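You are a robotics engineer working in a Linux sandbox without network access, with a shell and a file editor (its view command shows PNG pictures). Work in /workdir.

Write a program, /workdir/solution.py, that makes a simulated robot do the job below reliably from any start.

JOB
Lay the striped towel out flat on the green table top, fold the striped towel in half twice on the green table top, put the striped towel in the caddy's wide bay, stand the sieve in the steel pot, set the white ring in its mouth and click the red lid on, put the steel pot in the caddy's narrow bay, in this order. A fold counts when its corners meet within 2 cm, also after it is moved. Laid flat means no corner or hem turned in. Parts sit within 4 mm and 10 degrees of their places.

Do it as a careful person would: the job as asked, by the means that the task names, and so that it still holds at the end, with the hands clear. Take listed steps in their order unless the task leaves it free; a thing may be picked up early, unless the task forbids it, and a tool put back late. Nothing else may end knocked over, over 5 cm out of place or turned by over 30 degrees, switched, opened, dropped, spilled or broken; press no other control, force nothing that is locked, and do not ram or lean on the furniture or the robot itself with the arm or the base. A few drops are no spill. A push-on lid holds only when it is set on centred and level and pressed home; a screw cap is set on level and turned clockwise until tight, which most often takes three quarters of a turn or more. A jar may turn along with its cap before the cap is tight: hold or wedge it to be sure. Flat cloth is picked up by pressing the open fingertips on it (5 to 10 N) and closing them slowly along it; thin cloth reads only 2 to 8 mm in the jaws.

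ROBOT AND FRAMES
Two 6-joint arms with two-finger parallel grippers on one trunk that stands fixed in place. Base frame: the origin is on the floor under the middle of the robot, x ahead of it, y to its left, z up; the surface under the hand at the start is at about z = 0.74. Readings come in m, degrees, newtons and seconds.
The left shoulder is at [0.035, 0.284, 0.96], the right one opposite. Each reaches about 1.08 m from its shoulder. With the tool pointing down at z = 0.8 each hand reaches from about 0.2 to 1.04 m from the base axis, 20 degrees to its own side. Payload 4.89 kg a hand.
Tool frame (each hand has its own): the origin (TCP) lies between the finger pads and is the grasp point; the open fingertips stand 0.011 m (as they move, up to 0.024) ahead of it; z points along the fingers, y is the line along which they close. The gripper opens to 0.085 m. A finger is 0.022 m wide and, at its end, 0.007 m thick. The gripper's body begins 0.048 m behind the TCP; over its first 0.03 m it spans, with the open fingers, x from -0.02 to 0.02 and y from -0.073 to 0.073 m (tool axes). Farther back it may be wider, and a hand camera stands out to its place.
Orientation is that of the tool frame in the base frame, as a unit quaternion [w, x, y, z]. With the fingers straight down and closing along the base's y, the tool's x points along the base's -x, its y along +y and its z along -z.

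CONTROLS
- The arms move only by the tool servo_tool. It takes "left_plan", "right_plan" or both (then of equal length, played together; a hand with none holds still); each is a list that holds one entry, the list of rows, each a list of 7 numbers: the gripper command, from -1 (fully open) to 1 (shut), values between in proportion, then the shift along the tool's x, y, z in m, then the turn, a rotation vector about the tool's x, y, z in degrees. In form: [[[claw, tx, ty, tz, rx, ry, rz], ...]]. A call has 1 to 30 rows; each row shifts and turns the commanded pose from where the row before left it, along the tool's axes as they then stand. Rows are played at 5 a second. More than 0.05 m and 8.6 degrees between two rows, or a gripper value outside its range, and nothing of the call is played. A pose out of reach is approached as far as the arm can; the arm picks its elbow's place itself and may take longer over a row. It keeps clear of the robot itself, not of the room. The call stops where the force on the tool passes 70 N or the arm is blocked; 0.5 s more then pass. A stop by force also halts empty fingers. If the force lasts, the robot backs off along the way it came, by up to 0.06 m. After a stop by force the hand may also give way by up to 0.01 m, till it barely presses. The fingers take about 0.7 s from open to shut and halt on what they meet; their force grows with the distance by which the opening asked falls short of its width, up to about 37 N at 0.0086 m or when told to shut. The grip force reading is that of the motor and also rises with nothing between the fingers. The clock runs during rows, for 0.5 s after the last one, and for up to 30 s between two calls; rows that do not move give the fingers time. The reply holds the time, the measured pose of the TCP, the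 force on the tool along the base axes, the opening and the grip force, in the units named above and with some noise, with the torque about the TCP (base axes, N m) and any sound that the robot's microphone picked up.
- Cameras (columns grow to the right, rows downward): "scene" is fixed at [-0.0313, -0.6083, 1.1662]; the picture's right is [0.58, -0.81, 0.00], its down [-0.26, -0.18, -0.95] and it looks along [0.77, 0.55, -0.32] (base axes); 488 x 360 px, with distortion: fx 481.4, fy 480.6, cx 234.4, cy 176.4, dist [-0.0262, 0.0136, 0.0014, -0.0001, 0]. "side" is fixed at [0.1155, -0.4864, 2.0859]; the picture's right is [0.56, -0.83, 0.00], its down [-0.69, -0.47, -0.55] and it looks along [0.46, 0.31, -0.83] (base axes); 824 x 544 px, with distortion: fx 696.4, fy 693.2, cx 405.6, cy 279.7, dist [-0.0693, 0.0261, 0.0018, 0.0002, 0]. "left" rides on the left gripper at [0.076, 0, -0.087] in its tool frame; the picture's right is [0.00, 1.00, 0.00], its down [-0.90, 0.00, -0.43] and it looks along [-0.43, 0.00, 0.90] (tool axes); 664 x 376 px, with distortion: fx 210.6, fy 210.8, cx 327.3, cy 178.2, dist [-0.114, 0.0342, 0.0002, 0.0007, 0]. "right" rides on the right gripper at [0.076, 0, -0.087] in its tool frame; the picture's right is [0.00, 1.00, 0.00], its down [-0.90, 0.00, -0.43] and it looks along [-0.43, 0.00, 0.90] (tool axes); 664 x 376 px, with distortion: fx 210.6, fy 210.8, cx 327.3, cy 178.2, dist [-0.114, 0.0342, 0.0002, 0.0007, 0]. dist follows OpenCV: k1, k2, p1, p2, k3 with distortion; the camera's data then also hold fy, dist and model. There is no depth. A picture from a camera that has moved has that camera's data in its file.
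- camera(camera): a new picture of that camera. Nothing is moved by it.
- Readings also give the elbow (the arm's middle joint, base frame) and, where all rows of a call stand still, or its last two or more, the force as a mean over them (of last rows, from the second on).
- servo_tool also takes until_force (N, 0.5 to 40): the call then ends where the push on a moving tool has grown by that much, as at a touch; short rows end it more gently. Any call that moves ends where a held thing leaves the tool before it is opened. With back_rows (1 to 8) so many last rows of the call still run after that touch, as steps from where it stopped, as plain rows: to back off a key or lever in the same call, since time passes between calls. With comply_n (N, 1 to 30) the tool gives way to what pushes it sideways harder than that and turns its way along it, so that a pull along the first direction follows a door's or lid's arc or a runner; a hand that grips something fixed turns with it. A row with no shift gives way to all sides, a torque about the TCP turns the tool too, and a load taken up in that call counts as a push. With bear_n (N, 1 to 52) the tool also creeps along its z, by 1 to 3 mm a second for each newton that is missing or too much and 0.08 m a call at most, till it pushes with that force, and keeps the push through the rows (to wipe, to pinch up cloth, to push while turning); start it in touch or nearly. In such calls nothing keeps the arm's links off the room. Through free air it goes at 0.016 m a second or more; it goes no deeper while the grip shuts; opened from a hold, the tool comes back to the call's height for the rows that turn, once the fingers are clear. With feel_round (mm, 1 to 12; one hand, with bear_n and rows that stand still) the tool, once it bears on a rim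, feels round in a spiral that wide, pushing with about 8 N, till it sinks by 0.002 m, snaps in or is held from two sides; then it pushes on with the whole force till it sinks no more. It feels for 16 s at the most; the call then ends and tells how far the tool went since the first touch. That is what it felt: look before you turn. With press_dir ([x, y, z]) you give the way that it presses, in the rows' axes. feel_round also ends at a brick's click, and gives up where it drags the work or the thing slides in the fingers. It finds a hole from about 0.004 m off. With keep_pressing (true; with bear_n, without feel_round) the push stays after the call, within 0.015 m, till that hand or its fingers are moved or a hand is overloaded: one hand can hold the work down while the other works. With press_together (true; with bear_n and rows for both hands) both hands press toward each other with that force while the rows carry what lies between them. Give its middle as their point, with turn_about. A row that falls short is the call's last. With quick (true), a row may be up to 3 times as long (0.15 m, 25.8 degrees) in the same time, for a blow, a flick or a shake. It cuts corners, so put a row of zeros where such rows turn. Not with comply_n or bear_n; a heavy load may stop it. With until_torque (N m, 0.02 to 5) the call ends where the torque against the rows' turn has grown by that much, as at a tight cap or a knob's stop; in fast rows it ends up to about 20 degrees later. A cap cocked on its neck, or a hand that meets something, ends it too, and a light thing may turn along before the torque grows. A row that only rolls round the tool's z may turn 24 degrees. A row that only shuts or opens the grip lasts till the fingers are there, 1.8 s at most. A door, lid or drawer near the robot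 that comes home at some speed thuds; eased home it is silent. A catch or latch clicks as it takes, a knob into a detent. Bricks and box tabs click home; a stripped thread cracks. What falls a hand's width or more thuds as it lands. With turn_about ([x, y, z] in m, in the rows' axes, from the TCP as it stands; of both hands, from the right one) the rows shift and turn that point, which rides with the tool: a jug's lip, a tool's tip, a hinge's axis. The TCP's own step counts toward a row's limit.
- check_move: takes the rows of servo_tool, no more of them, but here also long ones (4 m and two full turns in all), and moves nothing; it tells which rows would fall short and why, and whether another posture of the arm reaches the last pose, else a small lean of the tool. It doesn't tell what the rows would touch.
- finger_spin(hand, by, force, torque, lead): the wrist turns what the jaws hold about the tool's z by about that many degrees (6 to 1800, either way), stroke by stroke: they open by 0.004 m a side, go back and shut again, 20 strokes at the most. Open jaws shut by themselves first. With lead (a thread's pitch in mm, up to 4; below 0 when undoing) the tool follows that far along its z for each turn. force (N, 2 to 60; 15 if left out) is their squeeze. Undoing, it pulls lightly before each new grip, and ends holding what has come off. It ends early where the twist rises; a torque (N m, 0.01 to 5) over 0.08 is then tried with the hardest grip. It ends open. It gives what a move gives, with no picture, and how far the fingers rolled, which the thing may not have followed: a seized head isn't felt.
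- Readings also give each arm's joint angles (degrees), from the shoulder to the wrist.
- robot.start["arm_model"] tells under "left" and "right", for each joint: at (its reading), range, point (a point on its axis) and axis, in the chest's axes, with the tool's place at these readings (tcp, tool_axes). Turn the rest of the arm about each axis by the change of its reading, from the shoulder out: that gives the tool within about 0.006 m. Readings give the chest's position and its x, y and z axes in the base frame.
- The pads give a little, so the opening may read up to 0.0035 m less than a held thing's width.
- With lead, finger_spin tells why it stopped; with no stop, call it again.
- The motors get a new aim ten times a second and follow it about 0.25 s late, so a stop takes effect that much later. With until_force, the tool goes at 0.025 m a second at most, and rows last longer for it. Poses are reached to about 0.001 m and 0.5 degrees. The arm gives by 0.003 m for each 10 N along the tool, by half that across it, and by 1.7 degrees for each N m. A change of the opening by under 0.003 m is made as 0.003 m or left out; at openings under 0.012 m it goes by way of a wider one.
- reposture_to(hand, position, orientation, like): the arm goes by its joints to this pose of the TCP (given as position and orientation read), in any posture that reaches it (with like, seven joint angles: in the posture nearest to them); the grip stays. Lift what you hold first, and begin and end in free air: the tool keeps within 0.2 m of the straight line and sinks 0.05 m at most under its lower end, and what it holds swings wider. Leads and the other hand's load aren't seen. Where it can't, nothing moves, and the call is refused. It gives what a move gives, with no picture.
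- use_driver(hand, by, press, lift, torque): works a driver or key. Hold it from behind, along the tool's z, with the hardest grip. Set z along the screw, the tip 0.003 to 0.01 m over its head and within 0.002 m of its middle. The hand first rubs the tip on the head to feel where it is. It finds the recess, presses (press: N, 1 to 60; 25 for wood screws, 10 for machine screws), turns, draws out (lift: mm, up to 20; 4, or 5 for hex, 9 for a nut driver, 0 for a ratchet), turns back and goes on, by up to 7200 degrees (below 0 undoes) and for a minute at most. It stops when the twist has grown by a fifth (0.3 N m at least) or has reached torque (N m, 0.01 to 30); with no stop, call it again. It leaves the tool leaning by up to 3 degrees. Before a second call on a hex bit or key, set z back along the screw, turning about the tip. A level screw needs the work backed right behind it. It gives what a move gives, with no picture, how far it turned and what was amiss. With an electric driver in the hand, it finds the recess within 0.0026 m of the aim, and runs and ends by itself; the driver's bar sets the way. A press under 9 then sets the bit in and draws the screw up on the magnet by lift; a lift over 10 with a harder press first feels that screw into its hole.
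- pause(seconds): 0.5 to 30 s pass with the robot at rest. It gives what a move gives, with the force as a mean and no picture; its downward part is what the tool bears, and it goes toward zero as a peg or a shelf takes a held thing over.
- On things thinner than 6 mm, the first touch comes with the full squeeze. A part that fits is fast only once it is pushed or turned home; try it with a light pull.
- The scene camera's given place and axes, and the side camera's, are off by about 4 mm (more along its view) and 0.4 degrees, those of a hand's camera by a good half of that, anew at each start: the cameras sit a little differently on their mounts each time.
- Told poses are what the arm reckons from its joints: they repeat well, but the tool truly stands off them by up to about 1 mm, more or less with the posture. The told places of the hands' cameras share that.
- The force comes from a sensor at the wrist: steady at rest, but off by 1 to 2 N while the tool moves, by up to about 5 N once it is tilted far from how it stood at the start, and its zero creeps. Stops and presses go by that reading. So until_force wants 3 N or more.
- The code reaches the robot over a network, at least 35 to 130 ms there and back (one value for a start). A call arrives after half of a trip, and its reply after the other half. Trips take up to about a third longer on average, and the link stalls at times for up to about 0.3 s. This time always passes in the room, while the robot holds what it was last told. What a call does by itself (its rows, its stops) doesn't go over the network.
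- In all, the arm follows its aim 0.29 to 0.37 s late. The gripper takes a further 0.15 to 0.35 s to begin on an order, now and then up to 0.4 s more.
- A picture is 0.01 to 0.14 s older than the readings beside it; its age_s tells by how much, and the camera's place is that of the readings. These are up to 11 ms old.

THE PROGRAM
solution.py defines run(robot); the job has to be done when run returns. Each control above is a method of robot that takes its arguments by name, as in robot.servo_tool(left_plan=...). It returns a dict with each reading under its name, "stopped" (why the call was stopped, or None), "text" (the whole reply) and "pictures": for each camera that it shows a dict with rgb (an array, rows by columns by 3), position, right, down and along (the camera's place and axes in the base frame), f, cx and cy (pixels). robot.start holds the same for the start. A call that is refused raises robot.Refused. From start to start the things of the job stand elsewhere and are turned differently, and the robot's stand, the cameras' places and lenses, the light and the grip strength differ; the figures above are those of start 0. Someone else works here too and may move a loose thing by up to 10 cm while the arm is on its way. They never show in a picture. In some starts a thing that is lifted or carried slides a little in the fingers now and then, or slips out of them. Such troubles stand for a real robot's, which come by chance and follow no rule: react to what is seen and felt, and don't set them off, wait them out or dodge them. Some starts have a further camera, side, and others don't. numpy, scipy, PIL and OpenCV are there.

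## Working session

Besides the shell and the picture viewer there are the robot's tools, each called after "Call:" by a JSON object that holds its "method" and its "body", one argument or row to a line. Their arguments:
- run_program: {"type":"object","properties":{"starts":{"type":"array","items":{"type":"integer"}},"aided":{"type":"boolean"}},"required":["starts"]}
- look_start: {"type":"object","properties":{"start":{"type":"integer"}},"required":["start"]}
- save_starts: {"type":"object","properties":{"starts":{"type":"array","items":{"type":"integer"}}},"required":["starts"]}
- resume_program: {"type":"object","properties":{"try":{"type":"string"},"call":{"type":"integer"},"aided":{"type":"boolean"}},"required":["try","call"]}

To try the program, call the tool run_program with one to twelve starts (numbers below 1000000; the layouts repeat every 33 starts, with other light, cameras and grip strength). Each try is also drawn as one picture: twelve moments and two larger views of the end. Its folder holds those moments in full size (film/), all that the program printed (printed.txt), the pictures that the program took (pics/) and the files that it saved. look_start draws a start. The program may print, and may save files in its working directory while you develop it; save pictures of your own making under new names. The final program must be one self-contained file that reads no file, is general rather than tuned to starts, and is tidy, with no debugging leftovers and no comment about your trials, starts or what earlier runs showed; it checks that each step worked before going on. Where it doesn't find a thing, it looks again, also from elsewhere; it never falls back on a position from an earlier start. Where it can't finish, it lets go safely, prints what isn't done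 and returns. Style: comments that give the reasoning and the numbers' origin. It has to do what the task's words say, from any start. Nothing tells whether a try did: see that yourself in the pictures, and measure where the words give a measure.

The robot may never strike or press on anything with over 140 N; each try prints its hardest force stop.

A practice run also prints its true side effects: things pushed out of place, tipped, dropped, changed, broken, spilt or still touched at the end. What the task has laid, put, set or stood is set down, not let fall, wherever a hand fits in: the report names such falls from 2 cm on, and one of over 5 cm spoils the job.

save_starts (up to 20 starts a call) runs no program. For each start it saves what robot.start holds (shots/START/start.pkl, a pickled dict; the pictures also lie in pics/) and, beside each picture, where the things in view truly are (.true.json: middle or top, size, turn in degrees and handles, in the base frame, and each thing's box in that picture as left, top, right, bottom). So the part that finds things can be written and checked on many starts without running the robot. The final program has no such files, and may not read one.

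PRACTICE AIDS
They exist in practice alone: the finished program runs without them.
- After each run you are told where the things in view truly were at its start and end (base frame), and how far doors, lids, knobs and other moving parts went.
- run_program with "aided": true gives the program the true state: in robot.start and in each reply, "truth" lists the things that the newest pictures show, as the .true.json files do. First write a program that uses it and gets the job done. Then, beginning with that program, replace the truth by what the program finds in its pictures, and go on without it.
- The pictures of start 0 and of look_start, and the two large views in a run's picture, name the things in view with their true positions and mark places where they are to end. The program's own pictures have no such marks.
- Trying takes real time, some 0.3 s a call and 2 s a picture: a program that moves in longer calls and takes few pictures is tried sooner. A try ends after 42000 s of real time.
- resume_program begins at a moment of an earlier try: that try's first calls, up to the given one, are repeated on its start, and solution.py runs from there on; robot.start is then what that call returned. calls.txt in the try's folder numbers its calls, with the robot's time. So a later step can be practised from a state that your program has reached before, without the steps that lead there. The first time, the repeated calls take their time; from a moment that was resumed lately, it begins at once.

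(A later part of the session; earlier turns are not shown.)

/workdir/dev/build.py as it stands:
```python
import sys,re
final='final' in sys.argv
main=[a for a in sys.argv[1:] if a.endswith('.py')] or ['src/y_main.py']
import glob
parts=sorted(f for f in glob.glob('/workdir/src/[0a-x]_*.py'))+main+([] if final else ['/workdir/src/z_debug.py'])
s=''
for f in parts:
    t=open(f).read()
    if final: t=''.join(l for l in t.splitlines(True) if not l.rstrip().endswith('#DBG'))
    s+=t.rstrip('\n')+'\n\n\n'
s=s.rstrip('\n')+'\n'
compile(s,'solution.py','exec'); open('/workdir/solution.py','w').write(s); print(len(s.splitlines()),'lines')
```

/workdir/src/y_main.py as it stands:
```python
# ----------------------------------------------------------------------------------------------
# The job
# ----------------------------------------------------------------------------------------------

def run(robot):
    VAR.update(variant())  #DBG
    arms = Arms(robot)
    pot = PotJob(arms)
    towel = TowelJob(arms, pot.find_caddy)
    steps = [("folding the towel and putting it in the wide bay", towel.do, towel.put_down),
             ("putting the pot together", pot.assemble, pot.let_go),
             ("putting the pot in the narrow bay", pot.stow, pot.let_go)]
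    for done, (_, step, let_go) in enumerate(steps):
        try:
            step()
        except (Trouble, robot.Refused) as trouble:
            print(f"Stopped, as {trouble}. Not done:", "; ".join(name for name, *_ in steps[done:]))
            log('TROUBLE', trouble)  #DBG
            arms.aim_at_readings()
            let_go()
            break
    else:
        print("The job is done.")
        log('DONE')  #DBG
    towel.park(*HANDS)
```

```bash
cd /workdir && python3 dev/build.py final && wc -l solution.py && sed -n '/^# Seeing/,$p' solution.py | head -5; grep -n "^# ---" -A1 solution.py | grep -v "^--" | grep -v "# ---" ; sed -n 238,640p solution.py
```

```text
1875 lines
1875 solution.py
# Seeing the table: a hand camera's picture is redrawn as a map of a level plane.
# ----------------------------------------------------------------------------------------------

# Where the open gripper stands in its own camera's picture (left half; the right is its mirror).
OWN_FINGER = np.array([(0, 376), (0, 362), (122, 262), (172, 246), (226, 198), (263, 198),
6-# Geometry. Lengths are in m, angles in degrees, all in the base frame.
8-
157-# Moving
159-
264-# Seeing the table: a hand camera's picture is redrawn as a map of a level plane.
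266-
378-# Seeing the towel
380-
637-# Handling the towel
639-
1407-# Seeing the round parts and the caddy
1409-
1553-# Putting the pot together, with the right hand
1555-
1855-# The job
1857-

    def move(self, ways, **options):
        """Plays {hand: [To, ...]}. True if nothing cut the move short."""
        rows = self.rows(ways, options.get("quick"))
        whole = True
        for first in range(0, len(next(iter(rows.values()))), 30):
            plans = {h + "_plan": [r[first:first + 30]] for h, r in rows.items()}
            self.reply = self.robot.servo_tool(**plans, **options)
            if self.reply["stopped"] or "out of reach" in self.reply["text"]:
                whole = False
                break
        for hand in ways:
            # Rows go on from the robot's last aim, not from the reading, so the aim is only taken
            # from the reading where the two have parted by more than the arm's lag.
            p, axes = self.pose(hand)
            off = dist(p, self.aim[hand][0])
            twist = np.degrees(Rotation.from_matrix(axes.T @ self.aim[hand][1]).magnitude())
            if "bear_n" in options:
                self.aim[hand] = p + 0.0003 * options["bear_n"] * axes[:, 2], self.aim[hand][1]
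            elif not whole or off > 0.008 or twist > 3:
                self.aim[hand] = p, axes
                whole = False
        return whole


# ----------------------------------------------------------------------------------------------
# Seeing the table: a hand camera's picture is redrawn as a map of a level plane.
# ----------------------------------------------------------------------------------------------

# Where the open gripper stands in its own camera's picture (left half; the right is its mirror).
OWN_FINGER = np.array([(0, 376), (0, 362), (122, 262), (172, 246), (226, 198), (263, 198),
                       (263, 252), (246, 292), (262, 303), (332, 303), (332, 376)])


def disc(radius_px):
    size = 2 * int(round(radius_px)) + 1
    return cv2.getStructuringElement(cv2.MORPH_ELLIPSE, (size, size))


def grow(mask, radius_px):
    return cv2.dilate(mask.astype(np.uint8), disc(radius_px)) > 0


def shrink(mask, radius_px):
    return cv2.erode(mask.astype(np.uint8), disc(radius_px)) > 0


def blobs(mask, least_px):
    count, labels, stats, _ = cv2.connectedComponentsWithStats(mask.astype(np.uint8))
    return [labels == i for i in range(1, count) if stats[i, cv2.CC_STAT_AREA] >= least_px]


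def outline(mask):
    """The (row, column) pixels round the mask's largest blob."""
    contours, _ = cv2.findContours(mask.astype(np.uint8), cv2.RETR_EXTERNAL, cv2.CHAIN_APPROX_NONE)
    return max(contours, key=cv2.contourArea)[:, 0, ::-1]


def filled(mask):
    out = np.zeros(mask.shape, np.uint8)
    contours, _ = cv2.findContours(mask.astype(np.uint8), cv2.RETR_EXTERNAL, cv2.CHAIN_APPROX_NONE)
    cv2.drawContours(out, contours, -1, 1, -1)
    return out > 0


class Map:
    """A picture redrawn on the plane at height z; rows run along x, columns along y.

    Colours are judged by logarithms of channel ratios, taken relative to the table's own colour,
    which drops out brightness, shadows and the camera's colour cast.
    """

    def __init__(self, picture, z=TABLE_Z + 0.002, box=(0.5, 1.26, -0.56, 0.86), cell=0.002, jaws_open=True):
        self.origin, self.cell = np.array([box[0], box[2]]), cell
        self.eye = np.asarray(picture["position"], float)
        xs, ys = np.arange(box[0], box[1], cell), np.arange(box[2], box[3], cell)
        self.xy = np.stack(np.meshgrid(xs, ys, indexing="ij"), -1)
        points = np.dstack([self.xy, np.full(self.xy.shape[:2], z)])
        uv = np.nan_to_num(project(picture, points), nan=-9).astype(np.float32)
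        rgb = picture["rgb"]
        free = np.ones(rgb.shape[:2], np.uint8)
        mirror = np.array([rgb.shape[1] - 9, 0]) + OWN_FINGER * [-1, 1]
        for side in (OWN_FINGER, mirror) if jaws_open else ():
            cv2.fillPoly(free, [side.astype(np.int32)], 0)
        self.seen = shrink(cv2.remap(free, uv, None, cv2.INTER_NEAREST), 1)
        self.rgb = cv2.remap(rgb, uv, None, cv2.INTER_LINEAR)
        green, warm, light = self.tones(self.rgb)
        g, w, li = self.tones(rgb)
        top = (g > 0.1) & (w < 0.25) & (li > np.log(50)) & (free > 0)
        if top.sum() < 500:
            top = free > 0
        self.green = green / max(np.median(g[top]), 0.1)    # 1 on the table, 0 on grey and blue
        self.warm = warm - np.median(w[top])                # red over blue
        self.light = light - np.median(li[top])
        self.table = self.seen & (self.green > 0.5) & (np.abs(self.warm) < 0.27)
        self.brass = (self.green > 0.55) & (self.warm > 0.27)
        self.red = (self.green < -1.2) & (self.warm > 0.7)

    @staticmethod
    def tones(rgb):
        r, g, b = np.moveaxis(np.log(cv2.GaussianBlur(rgb.astype(np.float32), (0, 0), 0.6) + 4), -1, 0)
        return g - (r + b) / 2, r - b, (r + g + b) / 3

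    def px(self, metres):
        return metres / self.cell

    def place(self, pixels):
        return self.origin + np.asarray(pixels) * self.cell

    def sample(self, layer, xy):
        """The layer's values at places (any shape, last axis x and y)."""
        i = np.rint((np.asarray(xy) - self.origin) / self.cell).astype(int)
        return layer[np.clip(i[..., 0], 0, layer.shape[0] - 1), np.clip(i[..., 1], 0, layer.shape[1] - 1)]

    def cloth(self):
        """What is white or blue, or a stain on white; specks and lines under 4 mm are left out."""
        # Stains are as warm as wood or yellow cloth, but under 4 cm across.
        others = blobs(self.seen & (self.warm > 0.36), 0.0015 / self.cell ** 2)
        cloth = ((self.green < 0.5) | (self.light > 0.4) | (self.warm < -0.33)) & self.seen & (self.light > -0.75)
        if others:
            cloth &= ~grow(np.any(others, 0), self.px(0.002))
        return grow(shrink(cloth, self.px(0.002)), self.px(0.002)) & cloth

    def front_edge(self, y):
        """The x of the table's front edge near y. The camera has to be over the table: from in front,
        the edge's face and the shelf below it would be taken for the top."""
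        top = self.top() & self.table & (np.abs(self.xy[..., 1] - y) < 0.2)
        return float(np.percentile(self.xy[top.argmax(0), 0, 0][top.any(0)], 30)) - self.cell / 2

    def top(self):
        """The table top with all that stands on it: the hull of the large green patches."""
        patches = blobs(shrink(self.table, self.px(0.006)), 0.01 / self.cell ** 2)
        out = np.zeros(self.table.shape, np.uint8)
        if patches:
            points = np.argwhere(grow(np.any(patches, 0), self.px(0.006)))[:, ::-1]
            cv2.fillConvexPoly(out, cv2.convexHull(points.astype(np.int32)), 1)
        return out > 0


# ----------------------------------------------------------------------------------------------
# Seeing the towel
# ----------------------------------------------------------------------------------------------

# Measured on the flat towel: its size, and the band that holds the two blue stripes, as distances
# from a short hem.
TOWEL_LONG, TOWEL_SHORT = 0.40, 0.27
STRIPES = (0.025, 0.053)


def patch(us, vs):
    return np.array([(u, v) for u in us for v in vs]) / 1000


class Corner:
    """A corner of the towel, with the directions in which its short and its long hem leave it."""

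    def __init__(self, xy, short, long, score):
        self.xy, self.short, self.long, self.score = xy, short, long, score
        self.inward = unit(short + long)


class Towel:
    """The towel's silhouette in a map: the blob of cloth that has most blue."""

    def __init__(self, view):
        self.view = view
        top = view.top()
        cloth = view.cloth() & top
        self.blue = cloth & (view.warm < -0.25) & (view.green < 0.6)
        # In a heap the stripes may all be hidden; then the largest bright blob is taken.
        bright = cloth & (view.light > 0.25)
        worth = [((b & self.blue).sum() + 0.02 * (b & bright).sum(), b) for b in blobs(cloth, 0.004 / view.cell ** 2)]
        merit, best = max(worth, key=lambda w: w[0], default=(0, None))
        self.found = merit * view.cell ** 2 > 1e-4
        if not self.found:
            return
        self.mask = filled(best)
        self.blue &= self.mask
        self.white = self.mask & ~self.blue
        self.bare = view.seen & ~self.mask
        self.rim = view.place(outline(self.mask))
        self.area = self.mask.sum() * view.cell ** 2
        self.centre = view.xy[self.mask].mean(0)
        self.whole = not (grow(self.mask, 4) & ~view.seen).any()
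        self.obstacles = shrink(top & view.seen & ~view.table & ~grow(self.mask, view.px(0.008)), 1)

    def share(self, layer, origin, u, v, points):
        """The share of a patch (in the axes u and v from origin) that lies on the layer."""
        return float(self.view.sample(layer, origin + points[:, :1] * u + points[:, 1:] * v).mean())

    def corners(self):
        """Corners on the silhouette, best first.

        A corner shows a white hem, then the stripes running out at the long hem, and table along
        both hems. That pattern is tried at every convex place of the rim, in every direction and
        mirrored; the product of the parts' shares is the score.
        """
        inner = np.arange(5, 30, 6)
        parts = [(self.white, patch(inner, (5, 10, 15, 20)), 1.0),
                 (self.blue, patch(inner, (28, 31, 46, 49)), 0.85),
                 (self.white, patch(inner, (59, 65)), 1.0),
                 (self.bare, patch(np.arange(-2, 32, 6), (-5, -10)), 1.0),
                 (self.bare, patch((-5, -10), np.arange(0, 54, 7)), 1.0)]
        ring = np.array([heading(a) for a in range(0, 360, 20)]) * 0.012
        convex = self.view.sample(self.mask, self.rim[:, None] + ring).mean(1) < 0.42
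        spots = self.rim[convex]
        angles = np.arange(0, 360, 6)
        u = np.array([heading(a) for a in angles] * 2)
        v = np.array([heading(a + side) for side in (90, -90) for a in angles])
        score = np.ones((len(spots), len(u)))
        for layer, points, full in parts:
            offsets = points[None, :, :1] * u[:, None] + points[None, :, 1:] * v[:, None]
            score *= np.minimum(1, self.view.sample(layer, spots[:, None, None] + offsets).mean(-1) / full)
        out = []
        while score.size and score.max() > 0.3:
            i = score.max(1).argmax()
            near = np.linalg.norm(spots - spots[i], axis=1) < 0.03
            best = score[i].max()
            # Neighbouring places and directions that fit about as well are averaged.
            same = (u @ u[score[i].argmax()] > 0.9) & (v @ v[score[i].argmax()] > 0.9)
            weight = np.maximum(score - 0.85 * best, 0) * near[:, None] * same
            short = unit(weight.sum(0) @ u)
            out.append(Corner(weight.sum(1) @ spots / weight.sum(), short, unit(weight.sum(0) @ v), best))
            score[near] = 0
        return out

    def tip(self, xy):
        """A place on the rim as a makeshift corner that points away from the cloth round it."""
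        near = self.view.xy[self.mask & (np.linalg.norm(self.view.xy - xy, axis=-1) < 0.04)]
        inward = bearing(near.mean(0) - xy)
        return Corner(np.asarray(xy, float), heading(inward - 45), heading(inward + 45), 0.0)

    def tips(self):
        """The silhouette's outermost places, farthest from its middle first."""
        places = [self.rim[(self.rim @ heading(a)).argmax()] for a in range(0, 360, 45)]
        return [self.tip(p) for p in sorted(places, key=lambda p: -dist(p, self.centre))]

    def stripe_run(self, corner):
        """How much of the two stripes runs on unbroken from a corner; 1 is the whole short hem."""
        _, labels = cv2.connectedComponents(self.blue.astype(np.uint8), connectivity=4)
        points = patch((10, 20, 30), np.arange(22, 58, 2))
        own = np.unique(self.view.sample(labels, corner.xy + points[:, :1] * corner.short + points[:, 1:] * corner.long))
        run = (self.view.xy[np.isin(labels, own[own > 0])] - corner.xy) @ corner.short
        counts = np.histogram(run, np.arange(0.01, TOWEL_SHORT - 0.02, 0.01))[0]
        return float(np.minimum(1, counts / max(1, 0.85 * np.median(counts[:8]))).mean())

    def long_hems(self, corners):
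        """Pairs (left, right) of corners with a straight long hem between them, best first.

        The far end need not look like a corner: it is enough that the silhouette comes to a point
        there. Of two flaps, the one whose stripes are whole lies on top and lifts off freely.
        """
        out = []
        for c in corners:
            if c.score < 0.45:
                continue
            reach = (self.rim - c.xy) @ c.long
            reach[np.abs((self.rim - c.xy) @ c.short) > 0.065] = 0
            ends = [e for e in corners if abs(dist(e.xy, c.xy) - TOWEL_LONG) < 0.025 and e.score > 0.45
                    and unit(e.xy - c.xy) @ c.long > 0.98 and e.long @ c.long < -0.9]
            end = ends[0] if ends else self.tip(self.rim[reach.argmax()])
            along = unit(end.xy - c.xy)
            inward = across(along) * np.sign(across(along) @ c.short)
            covered = self.share(self.mask, c.xy, along, inward, patch(np.arange(30, 350, 10), (18,)))
            striped = self.share(self.blue, end.xy, -along, inward, patch(np.arange(15, 70, 3), (0, 6, 12, 18)))
            # An end that shows stripes may be curled in further than one that doesn't.
            if not (-0.06 if striped > 0.07 else -0.03) < dist(end.xy, c.xy) - TOWEL_LONG < 0.04 or covered < 0.9:
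                continue
            end = Corner(end.xy, inward, -along, end.score)
            merit = 0.2 * c.score + end.score + 6 * self.stripe_run(c) + 0.2 * (striped > 0.07)
            # The hem that trailed behind in the last lay is the near one, and the likelier to be clean.
            merit += 0.4 * (inward[0] > 0.9) - 30 * max(0, TOWEL_LONG + 0.005 - dist(end.xy, c.xy)) * (end.score > 0)
            if abs(along[1]) > 0.3:
                out.append((merit, sorted((c, end), key=lambda k: -k.xy[1])))
        return [pair for _, pair in sorted(out, key=lambda o: -o[0])]

    def frame(self):
        """The corners of the four-sided figure fitted to the rim: near right, near left, far left,
        far right. Lines are fitted to the middle of each side, as the corners are blurred."""
        box = cv2.boxPoints(cv2.minAreaRect((self.rim * 1000).astype(np.float32))).astype(float) / 1000
        box = box[np.argsort([bearing(p - box.mean(0)) % 360 for p in box])][[2, 1, 0, 3]]
        lines = []
        for a, b in zip(box, np.roll(box, -1, 0)):
            u = unit(b - a)
            along, off = (self.rim - a) @ u / dist(a, b), np.abs((self.rim - a) @ across(u))
            side = self.rim[(along > 0.05) & (along < 0.95) & (off < 0.025)]
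            if len(side) < 5:
                return box
            ux, uy, x, y = cv2.fitLine((side * 1000).astype(np.float32), cv2.DIST_L1, 0, 0.01, 0.01).ravel()
            if abs(u @ [ux, uy]) < 0.8:
                return box
            lines.append((across([ux, uy]), across([ux, uy]) @ [x, y] / 1000))
        return np.array([np.linalg.solve([m[0], n[0]], [m[1], n[1]]) for m, n in zip(lines[-1:] + lines, lines)], float)

    def misfit(self):
        """How far the rim falls short of the fitted figure, anywhere along it."""
        frame = self.frame()
        sides = np.concatenate([np.linspace(a, b, 30) for a, b in zip(frame, np.roll(frame, -1, 0))])
        return np.linalg.norm(sides[:, None] - self.rim, axis=-1).min(1).max()

    def curled(self):
        """The corners of the fitted figure at which a corner's pattern doesn't show. Flat ones score
        0.5 and more as a rule, those that are turned up or under 0.38 at most."""
        frame, clean = self.frame(), [c.xy for c in self.corners() if c.score > 0.4]
        return [Corner(p, unit(frame[3 - i] - p), unit(frame[i ^ 1] - p), 0.0)
                for i, p in enumerate(frame) if all(dist(p, xy) > 0.025 for xy in clean)]

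    def shaped(self, layers, ragged=0.0):
        """Whether the silhouette is that of the flat towel (1 layer) or of a neat fold (2 or 4), or falls
        short of it by no more than `ragged`. A hem that misses its mate by 2 cm makes the folded side 1 cm longer."""
        frame = self.frame()
        sides = np.sort(np.linalg.norm(frame - np.roll(frame, -1, 0), axis=1))
        # Blur adds some 4 mm all round, and the towel stays a little stretched where it is laid.
        wanted = 1.03 * np.repeat([TOWEL_SHORT / min(layers, 2), TOWEL_LONG / max(layers / 2, 1)], 2)
        over = {1: (0.012, 0.012), 2: (0.009, 0.019), 4: (0.011, 0.013)}[layers]
        fits = (sides > wanted - 0.014 - ragged / 2).all() and (sides < wanted + np.repeat(over, 2)).all()
        # The hems of more layers are more ragged.
        return fits and self.misfit() < {1: 0.01, 2: 0.013, 4: 0.017}[layers] + ragged and (layers < 4 or self.recess() < 0.016)

    def open_end(self):
        """The direction in which the twice folded towel has its hems: that of its stripes."""
        a, b, c, d = self.frame()
        length = unit(max((b + c - a - d, c + d - a - b), key=np.linalg.norm))
        return length if ((self.view.xy[self.blue] - self.centre) @ length).sum() > 0 else -length

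    def recess(self):
        """How far the top layer of the twice folded towel ends short of those under it, at either side."""
        axes = np.array([self.open_end(), across(self.open_end())]).T
        cloth, blue = [(self.view.xy[layer] - self.centre) @ axes for layer in (self.mask, self.blue)]
        gaps = []
        for side in (-0.045, 0.045):
            ends = [points[np.abs(points[:, 1] - side) < 0.015, 0] for points in (cloth, blue)]
            if not all(map(len, ends)):
                return np.inf
            gaps.append(np.percentile(ends[0], 99.5) - np.percentile(ends[1], 98) - STRIPES[0])
        return max(gaps)


def mount_error(picture):
    """How far a hand camera sits off its told place, as (right, down), from a picture of the shut jaws.
    It is some 2 mm, and a fold would double that. The slit between the grey pads gives the one
    direction, and the edge where they end the other."""
    # That edge is at (0.011, 0, -0.0135) in the tool frame, which is this far down and along from the camera.
    down, along = 0.027, 0.0943
    u, v = project(picture, picture["position"] + down * picture["down"] + along * picture["along"])
    grey = cv2.GaussianBlur(picture["rgb"].mean(2).astype(np.float32), (0, 0), 0.7)

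    def mean(columns, rows):
        return cv2.remap(grey, *np.float32(np.meshgrid(columns, rows)), cv2.INTER_LINEAR).mean()

    steps, rows = np.arange(-14, 14, 0.25), v - np.arange(14, 27)
    slit = max(u + steps, key=lambda c: min(mean(c - 3, rows), mean(c + 3, rows)) - mean(c, rows))
    columns = slit + np.array([-8, -6, -4, 4, 6, 8])
    end = max(v + steps, key=lambda r: mean(columns, r - 1) - mean(columns, r + 1))
    return np.array([u - slit, v - end]) * along / picture["f"]


def corner_near(picture, guess, pointing, z, front):
    """From a close picture: the corner of the cloth near `guess` that points along `pointing`, or None."""
    box = (guess[0] - 0.08, guess[0] + 0.08, guess[1] - 0.08, guess[1] + 0.08)
    view = Map(picture, z, box, cell=0.001, jaws_open=False)
    # The steel things are as grey as the cloth, so only the patch that lies behind the corner counts.
    behind = np.linalg.norm(view.xy - guess + 0.025 * unit(pointing), axis=-1) < 0.02
    cloth = max(blobs(view.cloth() & (view.xy[..., 0] > front), 0.0005 / view.cell ** 2), key=lambda b: (b & behind).sum(), default=None)
    if cloth is None:
        return None
    cloth &= np.linalg.norm(view.xy - guess, axis=-1) < 0.045
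    if not cloth.any():
        return None
    points = view.xy[cloth]
    reach = points @ unit(pointing)
    # Blur rounds the corner off by about 2 mm.
    corner = points[reach > reach.max() - 0.0015].mean(0) + 0.002 * unit(pointing)
    # Round a true corner about a quarter is cloth, and most of the rest is bare table.
    ring = corner + 0.012 * np.array([heading(a) for a in range(0, 360, 10)])
    bare = view.sample(view.table, ring) | (ring[:, 0] < front + 0.002)
    return corner if bare.mean() > 0.4 and dist(corner, guess) < 0.04 else None


def height_at(picture, corner):
    """From a low picture: how high the cloth stands over the table within 2 cm of a far corner.
    Each ray that meets cloth is followed to where it passes the corner."""
    view = Map(picture, TABLE_Z, (corner[0] - 0.06, corner[0] + 0.18, corner[1] - 0.05, corner[1] + 0.05), cell=0.001)
    cloth = max(blobs(view.cloth(), 0.0005 / view.cell ** 2), key=np.sum, default=view.seen)
    rays, ahead = view.xy[cloth] - view.eye[:2], corner - view.eye[:2]
    part = ahead @ ahead / (rays @ ahead)
    near = np.abs(part * (rays @ across(unit(ahead)))) < 0.02
    return (view.eye[2] - TABLE_Z) * (1 - part[near].min(initial=1))


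def edge_near(picture, front, y):
    """From a close picture taken over the table: the x of its front edge at y, or `front` if it is hidden."""
    view = Map(picture, TABLE_Z, (front - 0.015, front + 0.015, y - 0.01, y + 0.01), cell=0.0005, jaws_open=False)
    on_top = view.table.mean(1) > 0.5
    # The floor's colour bleeds 2 mm into the top's.
    return front - 0.017 + view.cell * (~on_top).sum() if on_top[-6:].all() and not on_top[2:8].any() else front


# ----------------------------------------------------------------------------------------------
# Handling the towel
# ----------------------------------------------------------------------------------------------

INSET = 0.018       # from the corner along the hem, so that the 22 mm finger is wholly on the cloth
```

```bash
cd /workdir && sed -n 640,1030p solution.py
```

```text
INSET = 0.018       # from the corner along the hem, so that the 22 mm finger is wholly on the cloth
FOLD_INSET = 0.04   # clear of a curled corner, which the jaws would turn in; any further, corners flop down
LAYER = 0.002       # the towel's thickness
PRESSED = 0.0007    # and what is left of that under a fingertip or in the jaws
OVERHANG = {1: 0.019, 2: 0.0205, 4: 0.0235}     # over the table's edge, by layers; 0.04 would hang straight down
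LEAST_GRIP = {1: 0.001, 2: 0.0021, 4: 0.0033}   # a little under what the jaws read on that many layers
GAP = 0.005         # between the table's edge and the fingertips that take the overhang
ABOVE = 0.012       # the fingertips' height over the cloth when they let a hem go
RIGHT_HANDS_REACH = 0.24    # the y up to which the right arm keeps 7 cm from the parked left one
TIME_FOR_TOWEL = 1500       # seconds, after which it isn't begun again; one pass takes about 250
AHEAD = np.array([1.0, 0.0])
PARKED = {"left": To((0.6, 0.42, 1.02), DOWN, OPEN), "right": To((0.62, -0.25, 1.02), DOWN, OPEN)}


def tip_pose(xy, height, axes, opening=0.0):
    """The pose at which the fingertips' middle is over xy, and their lowest edge `height` over the table."""
    below = 0.011 * abs(axes[2, 0]) + (opening / 2 + 0.007) * abs(axes[2, 1])
    return at(xy, TABLE_Z + height + below) - tip_length(opening) * axes[:, 2], axes


def table_lean(hand, places, yaw):
    """The least lean about the closing line that brings the fingertips to the places, or None. A lean
    that lowers the hand's camera is kept to 22 degrees, which leaves it 7 cm up, clear of the caddy."""
    for lean in sorted(range(-44, 23, 2), key=abs):
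        if all(reaches(hand, *tip_pose(xy, 0.01, hand_axes(yaw, lean))) for xy in places):
            return lean
    return None


def low_pose(hand, xy, height, yaw, opening=0.0):
    """Fingertips level, `height` over xy, and as upright as the reach allows."""
    p, axes = tip_pose(xy, height, hand_axes(yaw, table_lean(hand, [xy], yaw) or 0))
    return tip_pose(xy, height, within_reach(hand, p, axes), opening)


def hem_pose(hand, xy, height, lean, pointing, side):
    """For holding a hem by its faces: the fingers lean toward `pointing` (at 90 degrees they are level)
    and close in that same upright plane. `side` puts the camera on the right (1) or on the left (-1).
    A lean back toward the robot is given up as far as the reach demands."""
    while True:
        axes = hand_axes(bearing(pointing) + 90 * side, lean, bearing(pointing))
        p = at(xy, TABLE_Z + height) - tip_length(0) * axes[:, 2]
        if lean >= 30 or reaches(hand, p, axes):
            return p, within_reach(hand, p, axes)
        lean += 1


class Hold:
    """Where a hand takes a near hem by its faces: `inset` in from the right (side 1) or left (-1) corner."""

    def __init__(self, hand, side, inset):
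        self.hand, self.side, self.inset = hand, side, inset


class Pinch:
    """A place to pinch cloth. The inner finger comes down at `anchor` and stays there, so that the
    rest of the towel isn't pulled; the other comes down further along `outward` and sweeps in."""

    def __init__(self, hand, anchor, outward, opening, slack=45):
        self.hand, self.anchor, self.opening = hand, np.asarray(anchor, float), opening
        self.level = 0.0        # of what the cloth lies on, over the table
        # Of the two yaws that close along `outward`, first the one with the camera away from the other hand.
        ahead = radial(hand, anchor) + (20 if hand == "right" else -20)
        square = ahead + wrap(bearing(outward) - 90 - ahead, 180)
        away = square + wrap(radial(hand, anchor) - square, 180)
        # Where reach is short, the closing line is turned so that the lean is away from the shoulder.
        yaws = [square + np.sign(away - square) * min(given, abs(away - square)) for given in range(0, slack + 1, 5)]
        yaws = [y for yaw in yaws for y in (yaw, yaw - 180 * np.sign(yaw - ahead))]
        # The last joint ends 175 degrees from the arm's heading.
        for self.yaw in [y for y in yaws if abs(y - arm_heading(hand, anchor)) < 165]:
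            side = heading(self.yaw + 90)
            self.outward = side if side @ outward > 0 else -side
            self.lean = table_lean(hand, [self.anchor, self.anchor + self.outward * opening / 2], self.yaw)
            if self.lean is not None:
                break

    def possible(self):
        return self.lean is not None

    def ready(self):
        """The pose with the open fingertips just over the cloth."""
        axes = hand_axes(self.yaw, self.lean)
        return tip_pose(self.anchor + self.outward * self.opening / 2, self.level + 0.005, axes, self.opening)


def hem_pinch(hand, place, outward, bite):
    """A pinch that takes `bite` of the hem at `place`; the outer finger starts just off the cloth."""
    return Pinch(hand, place - bite * outward, outward, bite + 0.006)


def hem_pinches(ends, bite=0.034):
    """Pinches for both hands at the left and the right end of a long hem."""
    left, right = ends
    along = unit(left.xy - right.xy)
    outward = -across(along) * np.sign(across(along) @ (left.short + right.short))
    return [hem_pinch(h, c.xy - s * along * (INSET if c.score else INSET + 0.005), outward, bite)
            for h, c, s in zip(HANDS, ends, (1, -1))]


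def corner_pinch(hand, corner):
    """A pinch that straddles a corner 2.2 cm in from its tip, where it is as wide as the jaws."""
    centre, side = corner.xy + 0.022 * corner.inward, across(corner.inward)
    side = side * np.sign(side @ heading(radial(hand, centre)))
    pinch = Pinch(hand, centre, side, 0.044, slack=90)
    pinch.anchor = centre - pinch.outward * pinch.opening / 2
    return pinch


def facing(hand, yaw, direction, wanted):
    """The yaw that turns a direction in the held cloth as wanted, as far as the wrist comfortably goes."""
    ahead = 20 if hand == "right" else -10
    return ahead + np.clip(wrap(yaw + bearing(wanted) - bearing(direction) - ahead), -125, 125)


class TowelJob:
    def __init__(self, arms, find_caddy):
        self.arms, self.find_caddy = arms, find_caddy
        self.front = self.right = self.left = None      # the free part of the table
        self.middle = None                              # where the towel is laid out
        self.mount_errors = {}
        self.pinched = True         # whether the towel was last held by a pinch
        self.further = 0.0          # how much further than usual a hem is drawn over the edge
        self.bite = None            # how deep the hem that was taken there lies in the jaws

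    def travel(self, ways):
        """Moves empty hands; those that are low first rise over the tallest thing on the table."""
        clear = TABLE_Z + 0.13
        now = {h: self.arms.aim[h][0] for h in ways}
        if any(p[2] < clear - 0.01 for p in now.values()):
            ways = {h: [To(at(now[h], max(now[h][2], clear)))] + way for h, way in ways.items()}
        if self.arms.move(ways, quick=True):
            return True
        # Arms that have come too near each other stay locked until the upper one moves off by itself.
        upper = max(HANDS, key=lambda h: self.arms.aim[h][0][2])
        if "other arm" in self.arms.reply["text"] and not self.holding(upper):
            self.arms.move({upper: [PARKED[upper]]})
        return False

    def park(self, *hands):
        away = [h for h in hands if dist(self.arms.aim[h][0], PARKED[h].p) > 0.01 or self.arms.opening[h] < OPEN]
        if away:
            self.travel({h: [PARKED[h]] for h in away})

    # ---- looking

    def view(self, near, hand="left", height=1.05, park=True, layers=1):
        """A map from above. It is clear of the fingers from 0.19 behind `near` to 0.18 ahead of it."""
        ways = {h: [PARKED[h]] for h in HANDS if h != hand and park}
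        self.travel({hand: [To(*view_pose(hand, near, height), OPEN), To()], **ways})
        return Map(self.arms.picture(hand), TABLE_Z + layers * LAYER)

    def close_up(self, hand):
        """A picture with the camera's place corrected. The hand's first one has to show its empty jaws shut."""
        picture = self.arms.picture(hand)
        if hand not in self.mount_errors:
            self.mount_errors[hand] = mount_error(picture)
        return {**picture, "position": picture["position"] + self.mount_errors[hand] @ [picture["right"], picture["down"]]}

    def look(self, near, height=1.05, layers=1):
        """The towel as seen from above, from higher up or elsewhere if it isn't wholly in view."""
        lookouts = [(0.8, 0.25), (0.85, -0.15), (0.9, 0.1)]
        for attempt in range(5):
            hand = "right" if near[1] < 0 else "left"
            towel = Towel(self.view(near, hand, height + 0.03 * attempt, layers=layers))
            if towel.found and (towel.whole or attempt >= 3):
                self.park("right")
                return towel
            if towel.found:
                near = (towel.rim.min(0) + towel.rim.max(0)) / 2
                near[0] = min(near[0] - 0.02 * attempt, 0.92)
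            elif lookouts:
                near = lookouts.pop(0)
        raise Trouble("the towel wasn't found on the table")

    def survey(self):
        """Finds the towel, the table's front edge and the free stretch between the other things."""
        seen = [Towel(Map(self.arms.robot.start["pictures"][h])) for h in HANDS]
        near = max((t for t in seen if t.found), key=lambda t: t.area, default=None)
        near = np.array([0.85, 0.2]) if near is None else near.centre
        towel = self.look(np.array([min(near[0] - 0.06, 0.86), near[1]]))
        things = towel.view.xy[sum(blobs(towel.obstacles, 0.0004 / towel.view.cell ** 2), np.zeros_like(towel.mask))]
        self.front = self.view((0.78, towel.centre[1]), height=1.0, layers=0).front_edge(towel.centre[1])
        ys = things[(things[:, 0] > self.front + 0.02) & (things[:, 0] < self.front + 0.4), 1]
        self.right = max(ys[ys < towel.centre[1]], default=towel.centre[1] - 0.3)
        self.left = min(ys[ys > towel.centre[1]], default=towel.centre[1] + 0.3)
        # The right hand is the one short of reach, so the towel goes only 6 cm clear of that side.
        self.middle = np.array([self.front + 0.035 + TOWEL_SHORT / 2, self.right + 0.065 + TOWEL_LONG / 2])
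        return towel

    # ---- taking hold and letting go

    def hover(self, *pinches):
        ways = {}
        for pinch in pinches:
            p, axes = pinch.ready()
            ways[pinch.hand] = [To(p - 0.05 * axes[:, 2] + 0.015 * UP, axes, pinch.opening), To()]
        return self.travel(ways)

    def pinch(self, *pinches):
        """From hovering, presses the open fingertips on the cloth and closes them along it. True if
        every hand then holds cloth; if not, all have let go."""
        arms, down, shut = self.arms, {}, {}
        for pinch in pinches:
            p, axes = pinch.ready()
            down[pinch.hand] = [To(p + 0.012 * UP, axes, rows=2), To(p)]
            p = p - 0.004 * UP
            sweep = pinch.opening / 2 * at(pinch.outward, 0)
            # The gripper follows about a row later than the arm, so it is sent off a row earlier.
            shut[pinch.hand] = [To(p), To(), To(opening=0.8 * pinch.opening), To(p - 0.8 * sweep, opening=0, rows=4),
                                To(p - sweep), To(rows=2)]
        hands, self.pinched = list(down), True
        if arms.move(down):
            arms.move(shut, bear_n=7)
            if any(arms.width(h) > 0.012 for h in hands):
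                arms.pause()
            if self.holding(*hands):
                return True
        arms.move({h: [To(arms.aim[h][0] + 0.012 * UP), To(opening=0.04), To(),
                       To(arms.aim[h][0] + 0.06 * UP, rows=2)] for h in hands})
        return False

    def holding(self, *hands):
        """Cloth reads 2 to 8 mm in the jaws (a small loop less), empty jaws 0."""
        return all(0.0005 < self.arms.width(h) < 0.02 and self.arms.opening[h] == 0 for h in hands)

    def let_go(self, outward, length):
        """Opens a little and draws the jaws outward, so that the inner finger lays the held end over."""
        ways = {}
        for hand, direction in outward.items():
            p = self.arms.aim[hand][0] + length * at(direction, 0)
            ways[hand] = [To(opening=0.022), To(), To(p, rows=4), To(p + 0.05 * UP, rows=2)]
        self.arms.move(ways)

    # ---- spreading

    def yaw(self, hand):
        return tilt_and_yaw(hand, *self.arms.aim[hand])[1]

    def trail(self, hand, yaw):
        """Lifts the towel till it hangs free from one hand, then lowers it toward the left, so that
        its lowest corners trail behind. True if the hand still holds it."""
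        arms, x, y = self.arms, self.front + 0.14, self.right + 0.11
        length = 0.42 if hand == "left" else max(0, RIGHT_HANDS_REACH - y)
        top = np.hypot(TOWEL_LONG, TOWEL_SHORT) + 0.04
        now = arms.aim[hand][0]
        # The way up is over the middle, so that a towel that slips falls on itself and not on the parts.
        way = [To(at(now, max(now[2], TABLE_Z + 0.13))),
               To(*carry_pose(hand, (x, y + 0.11, max(now[2], TABLE_Z + 0.36)), yaw))]
        for part, height in ((0, top), (0.24, top - 0.08), (0.57, top - 0.2), (1, top - 0.36)):
            way.append(To(*carry_pose(hand, (x, y + part * length, TABLE_Z + height), yaw), rows=4))
        arms.move({hand: way})
        return self.holding(hand)

    def put_down(self, trailing=False):
        """With one hand or none left on the towel, it is laid along the table and let go."""
        arms = self.arms
        held = [h for h in HANDS if self.holding(h)]
        held = held[:1]
        self.travel({h: [To(opening=0.04), PARKED[h]] for h in HANDS if h not in held})
        for hand in held:
            if trailing or self.trail(hand, np.clip(self.yaw(hand), -90, 90)):
                xy = np.array([self.front + 0.14, np.clip(arms.aim[hand][0][1], self.right + 0.1, self.left - 0.1)])
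                arms.move({hand: [To(*low_pose(hand, xy, 0.04, self.yaw(hand)), rows=4)]})
                self.let_go({hand: AHEAD}, 0.0)

    def hang_and_trail(self, corner):
        """Lifts the towel by one corner and trails it. The right hand takes a corner of the trailing
        end, the one on the same long hem if it shows, and both lay the towel out."""
        arms = self.arms
        first = corner_pinch("left", corner)
        if not (self.hover(first) and self.pinch(first)):
            return
        yaw = facing("left", first.yaw, corner.inward, (0, -1))
        if not self.trail("left", yaw):
            return self.put_down()
        end = Towel(self.view((self.front + 0.17, self.right + 0.19), "right", 1.0, park=False))
        if not end.found:
            return self.put_down(trailing=True)
        held = arms.aim["left"][0][:2]
        tip = end.tip(end.rim[end.rim[:, 1].argmin()])
        corners = [c for c in end.corners() if c.score > 0.4 and c.xy[1] < tip.xy[1] + 0.14]
        on_hem = [c for c in corners if c.xy[1] > tip.xy[1] + 0.035 and unit(held - c.xy) @ c.long > 0.8]
        choice = on_hem + [c for c in corners if c.xy[1] < tip.xy[1] + 0.035] + [tip]
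        # The hands keep 22 cm apart, and both fingers have to come down on the table.
        pinches = [corner_pinch("right", c) for c in choice if c.xy[1] < held[1] - 0.22 and c.xy[0] > self.front + 0.01]
        second = next((p for p in pinches if p.possible()), None)
        if not (second and self.hover(second) and self.pinch(second) and self.holding("left")):
            return self.put_down(trailing=True)
        self.lay({"left": yaw, "right": second.yaw}, min(dist(arms.aim["left"][0], arms.aim["right"][0]) - 0.03, 0.42))

    def lay(self, yaws, span, bite=0.034, stretch=True):
        """Lifts the towel clear with both hands, pulls it taut between them, lets it hang in front of
        the table and draws it back on over the edge, which combs out what has curled in."""
        arms, end = self.arms, self.middle[0] + TOWEL_SHORT / 2 - bite - 0.45 * ABOVE

        def both(x, height, rows=1):
            places = {h: np.array([x, self.middle[1] + s * span / 2]) for h, s in zip(HANDS, (1, -1))}
            return {h: To(*low_pose(h, places[h], height, yaws[h]), rows=rows) for h in HANDS}

        def play(*stations, **options):
            return arms.move({h: [s[h] for s in stations] for h in HANDS}, **options)

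        rise = {h: To(arms.aim[h][0] + max(0, TABLE_Z + 0.12 - arms.aim[h][0][2]) * UP) for h in HANDS}
        if not (play(rise, both(self.front + 0.1, 0.3, 5)) and self.holding(*HANDS)):
            return self.put_down()
        if stretch:
            span = 0.45
            play(both(self.front + 0.1, 0.3), until_force=3)
            # A hem gives about 4 mm for each newton; all but a little of that is handed back.
            pull = (arms.force("right")[1] - arms.force("left")[1]) / 2
            tips = [arms.aim[h][0] + tip_length(0) * arms.aim[h][1][:, 2] for h in HANDS]
            span = tips[0][1] - tips[1][1] - 0.004 * max(0, pull - 0.7)
        if not self.holding(*HANDS):
            return self.put_down()
        # Held closer together than a long hem's ends, it would hang too deep to come back on in full.
        out = [both(self.front - 0.07, 0.26), both(self.front - 0.06, 0.1, 4)] if span > 0.32 else [both(self.front + 0.05, 0.42)]
        back = [both(end - 0.11, 0.09, 7), both(end - 0.04, 0.04, 3), both(end, ABOVE, 3)]
        if not (play(*out, *back) and self.holding(*HANDS)):
            return self.put_down()
        self.let_go({h: AHEAD for h in HANDS}, bite + 0.45 * ABOVE)

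    def lay_by_faces(self, left, right, inward, curled=()):
        """Takes the near hem by its faces and lays the towel out from it. False if it wasn't touched."""
        holds = [Hold("left", -1, INSET), Hold("right", 1, INSET)]
        places = self.take_at_edge(holds, [left, right], TOWEL_SHORT * inward, 1, curled)
        if places:
            self.pinched = False
            self.arms.move({k.hand: self.lift(k, p, AHEAD, 0.2) for k, p in zip(holds, places)})
            self.lay({"left": -90, "right": 90}, dist(*places), self.bite, stretch=False)
        return places is not None

    def lay_by_hem(self, ends):
        """Takes the two ends of a long hem and lays the towel out from it."""
        left, right = ends
        # Two clean corners a full hem apart need no stretching.
        clean = min(c.score for c in ends) > 0.45 and dist(left.xy, right.xy) > TOWEL_LONG - 0.005
        inward = unit(left.short + right.short)
        if clean and inward[0] > 0.95 and self.in_lane(left.xy, right.xy) and self.lay_by_faces(left.xy, right.xy, inward):
            return
        pinches = hem_pinches(ends)
        if all(p.possible() for p in pinches) and self.hover(*pinches) and self.pinch(*pinches):
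            swing = 90 - bearing(left.xy - right.xy)
            self.lay({p.hand: p.yaw + swing for p in pinches}, dist(pinches[0].anchor, pinches[1].anchor), stretch=not clean)

    def in_lane(self, left, right):
        """Whether hands at these two places keep clear of the other things on the table."""
        return self.right + 0.015 < right[1] and left[1] < self.left - 0.015

    def fetch(self, towel):
        """Brings the towel back from the caddy or from among the parts. It is pinched where it is
        widest, at a height that is found by touch, and lifted straight up until it hangs free."""
        arms = self.arms
        depth = cv2.distanceTransform(towel.mask.astype(np.uint8), cv2.DIST_L2, 3)
        widest = towel.view.xy[depth > 0.9 * depth.max()]
        centre = widest[np.linalg.norm(widest - towel.centre, axis=1).argmin()]
        side = across(heading(radial("right", centre)))
        pinch = Pinch("right", centre - 0.022 * side, side, 0.044)
        if not pinch.possible():
            raise Trouble("the towel lies out of reach")
        pinch.level = 0.03
        self.park("left")
        self.hover(pinch)
        p = pinch.ready()[0]
        arms.move({"right": [To(p + 0.04 * UP), To(p - 0.04 * UP)]}, until_force=3)
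        pinch.level += arms.pose("right")[0][2] - p[2] + 0.005
        if self.pinch(pinch):
            arms.move({"right": [To(*carry_pose("right", at(arms.aim["right"][0], TABLE_Z + 0.48), pinch.yaw))]})
            self.put_down()

    def start_afresh(self, towel):
        """Hangs the towel by a corner and lays it down again; gives it as it then lies."""
        corners = [c for c in towel.corners() + towel.tips()
                   if c.xy[0] > self.front + 0.02 and c.xy[1] > self.right and corner_pinch("left", c).possible()]
        if corners:
            self.hang_and_trail(corners[0])
        else:
            self.fetch(towel)
        return self.look(self.middle)

    def uncurl(self, corner):
        """A creased corner springs back up however it is pressed. So it is taken between the upright
        fingers and lifted, and they lean till the cloth's weight bends the crease the other way."""
        arms, inward = self.arms, corner.inward
        hand, side = ("left", 1) if inward[1] < 0 else ("right", -1)
        # Such a crease runs across the corner about 2 cm from its tip.
        crease, yaw, sideways = corner.xy + 0.02 * inward, wrap(bearing(inward) - 90, 180), np.array([0, -side])

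        def upright(ahead, height, opening, rows):
            return To(*low_pose(hand, crease + ahead * inward, height, yaw), opening, rows)

        def leaning(ahead, height, lean, rows):
```

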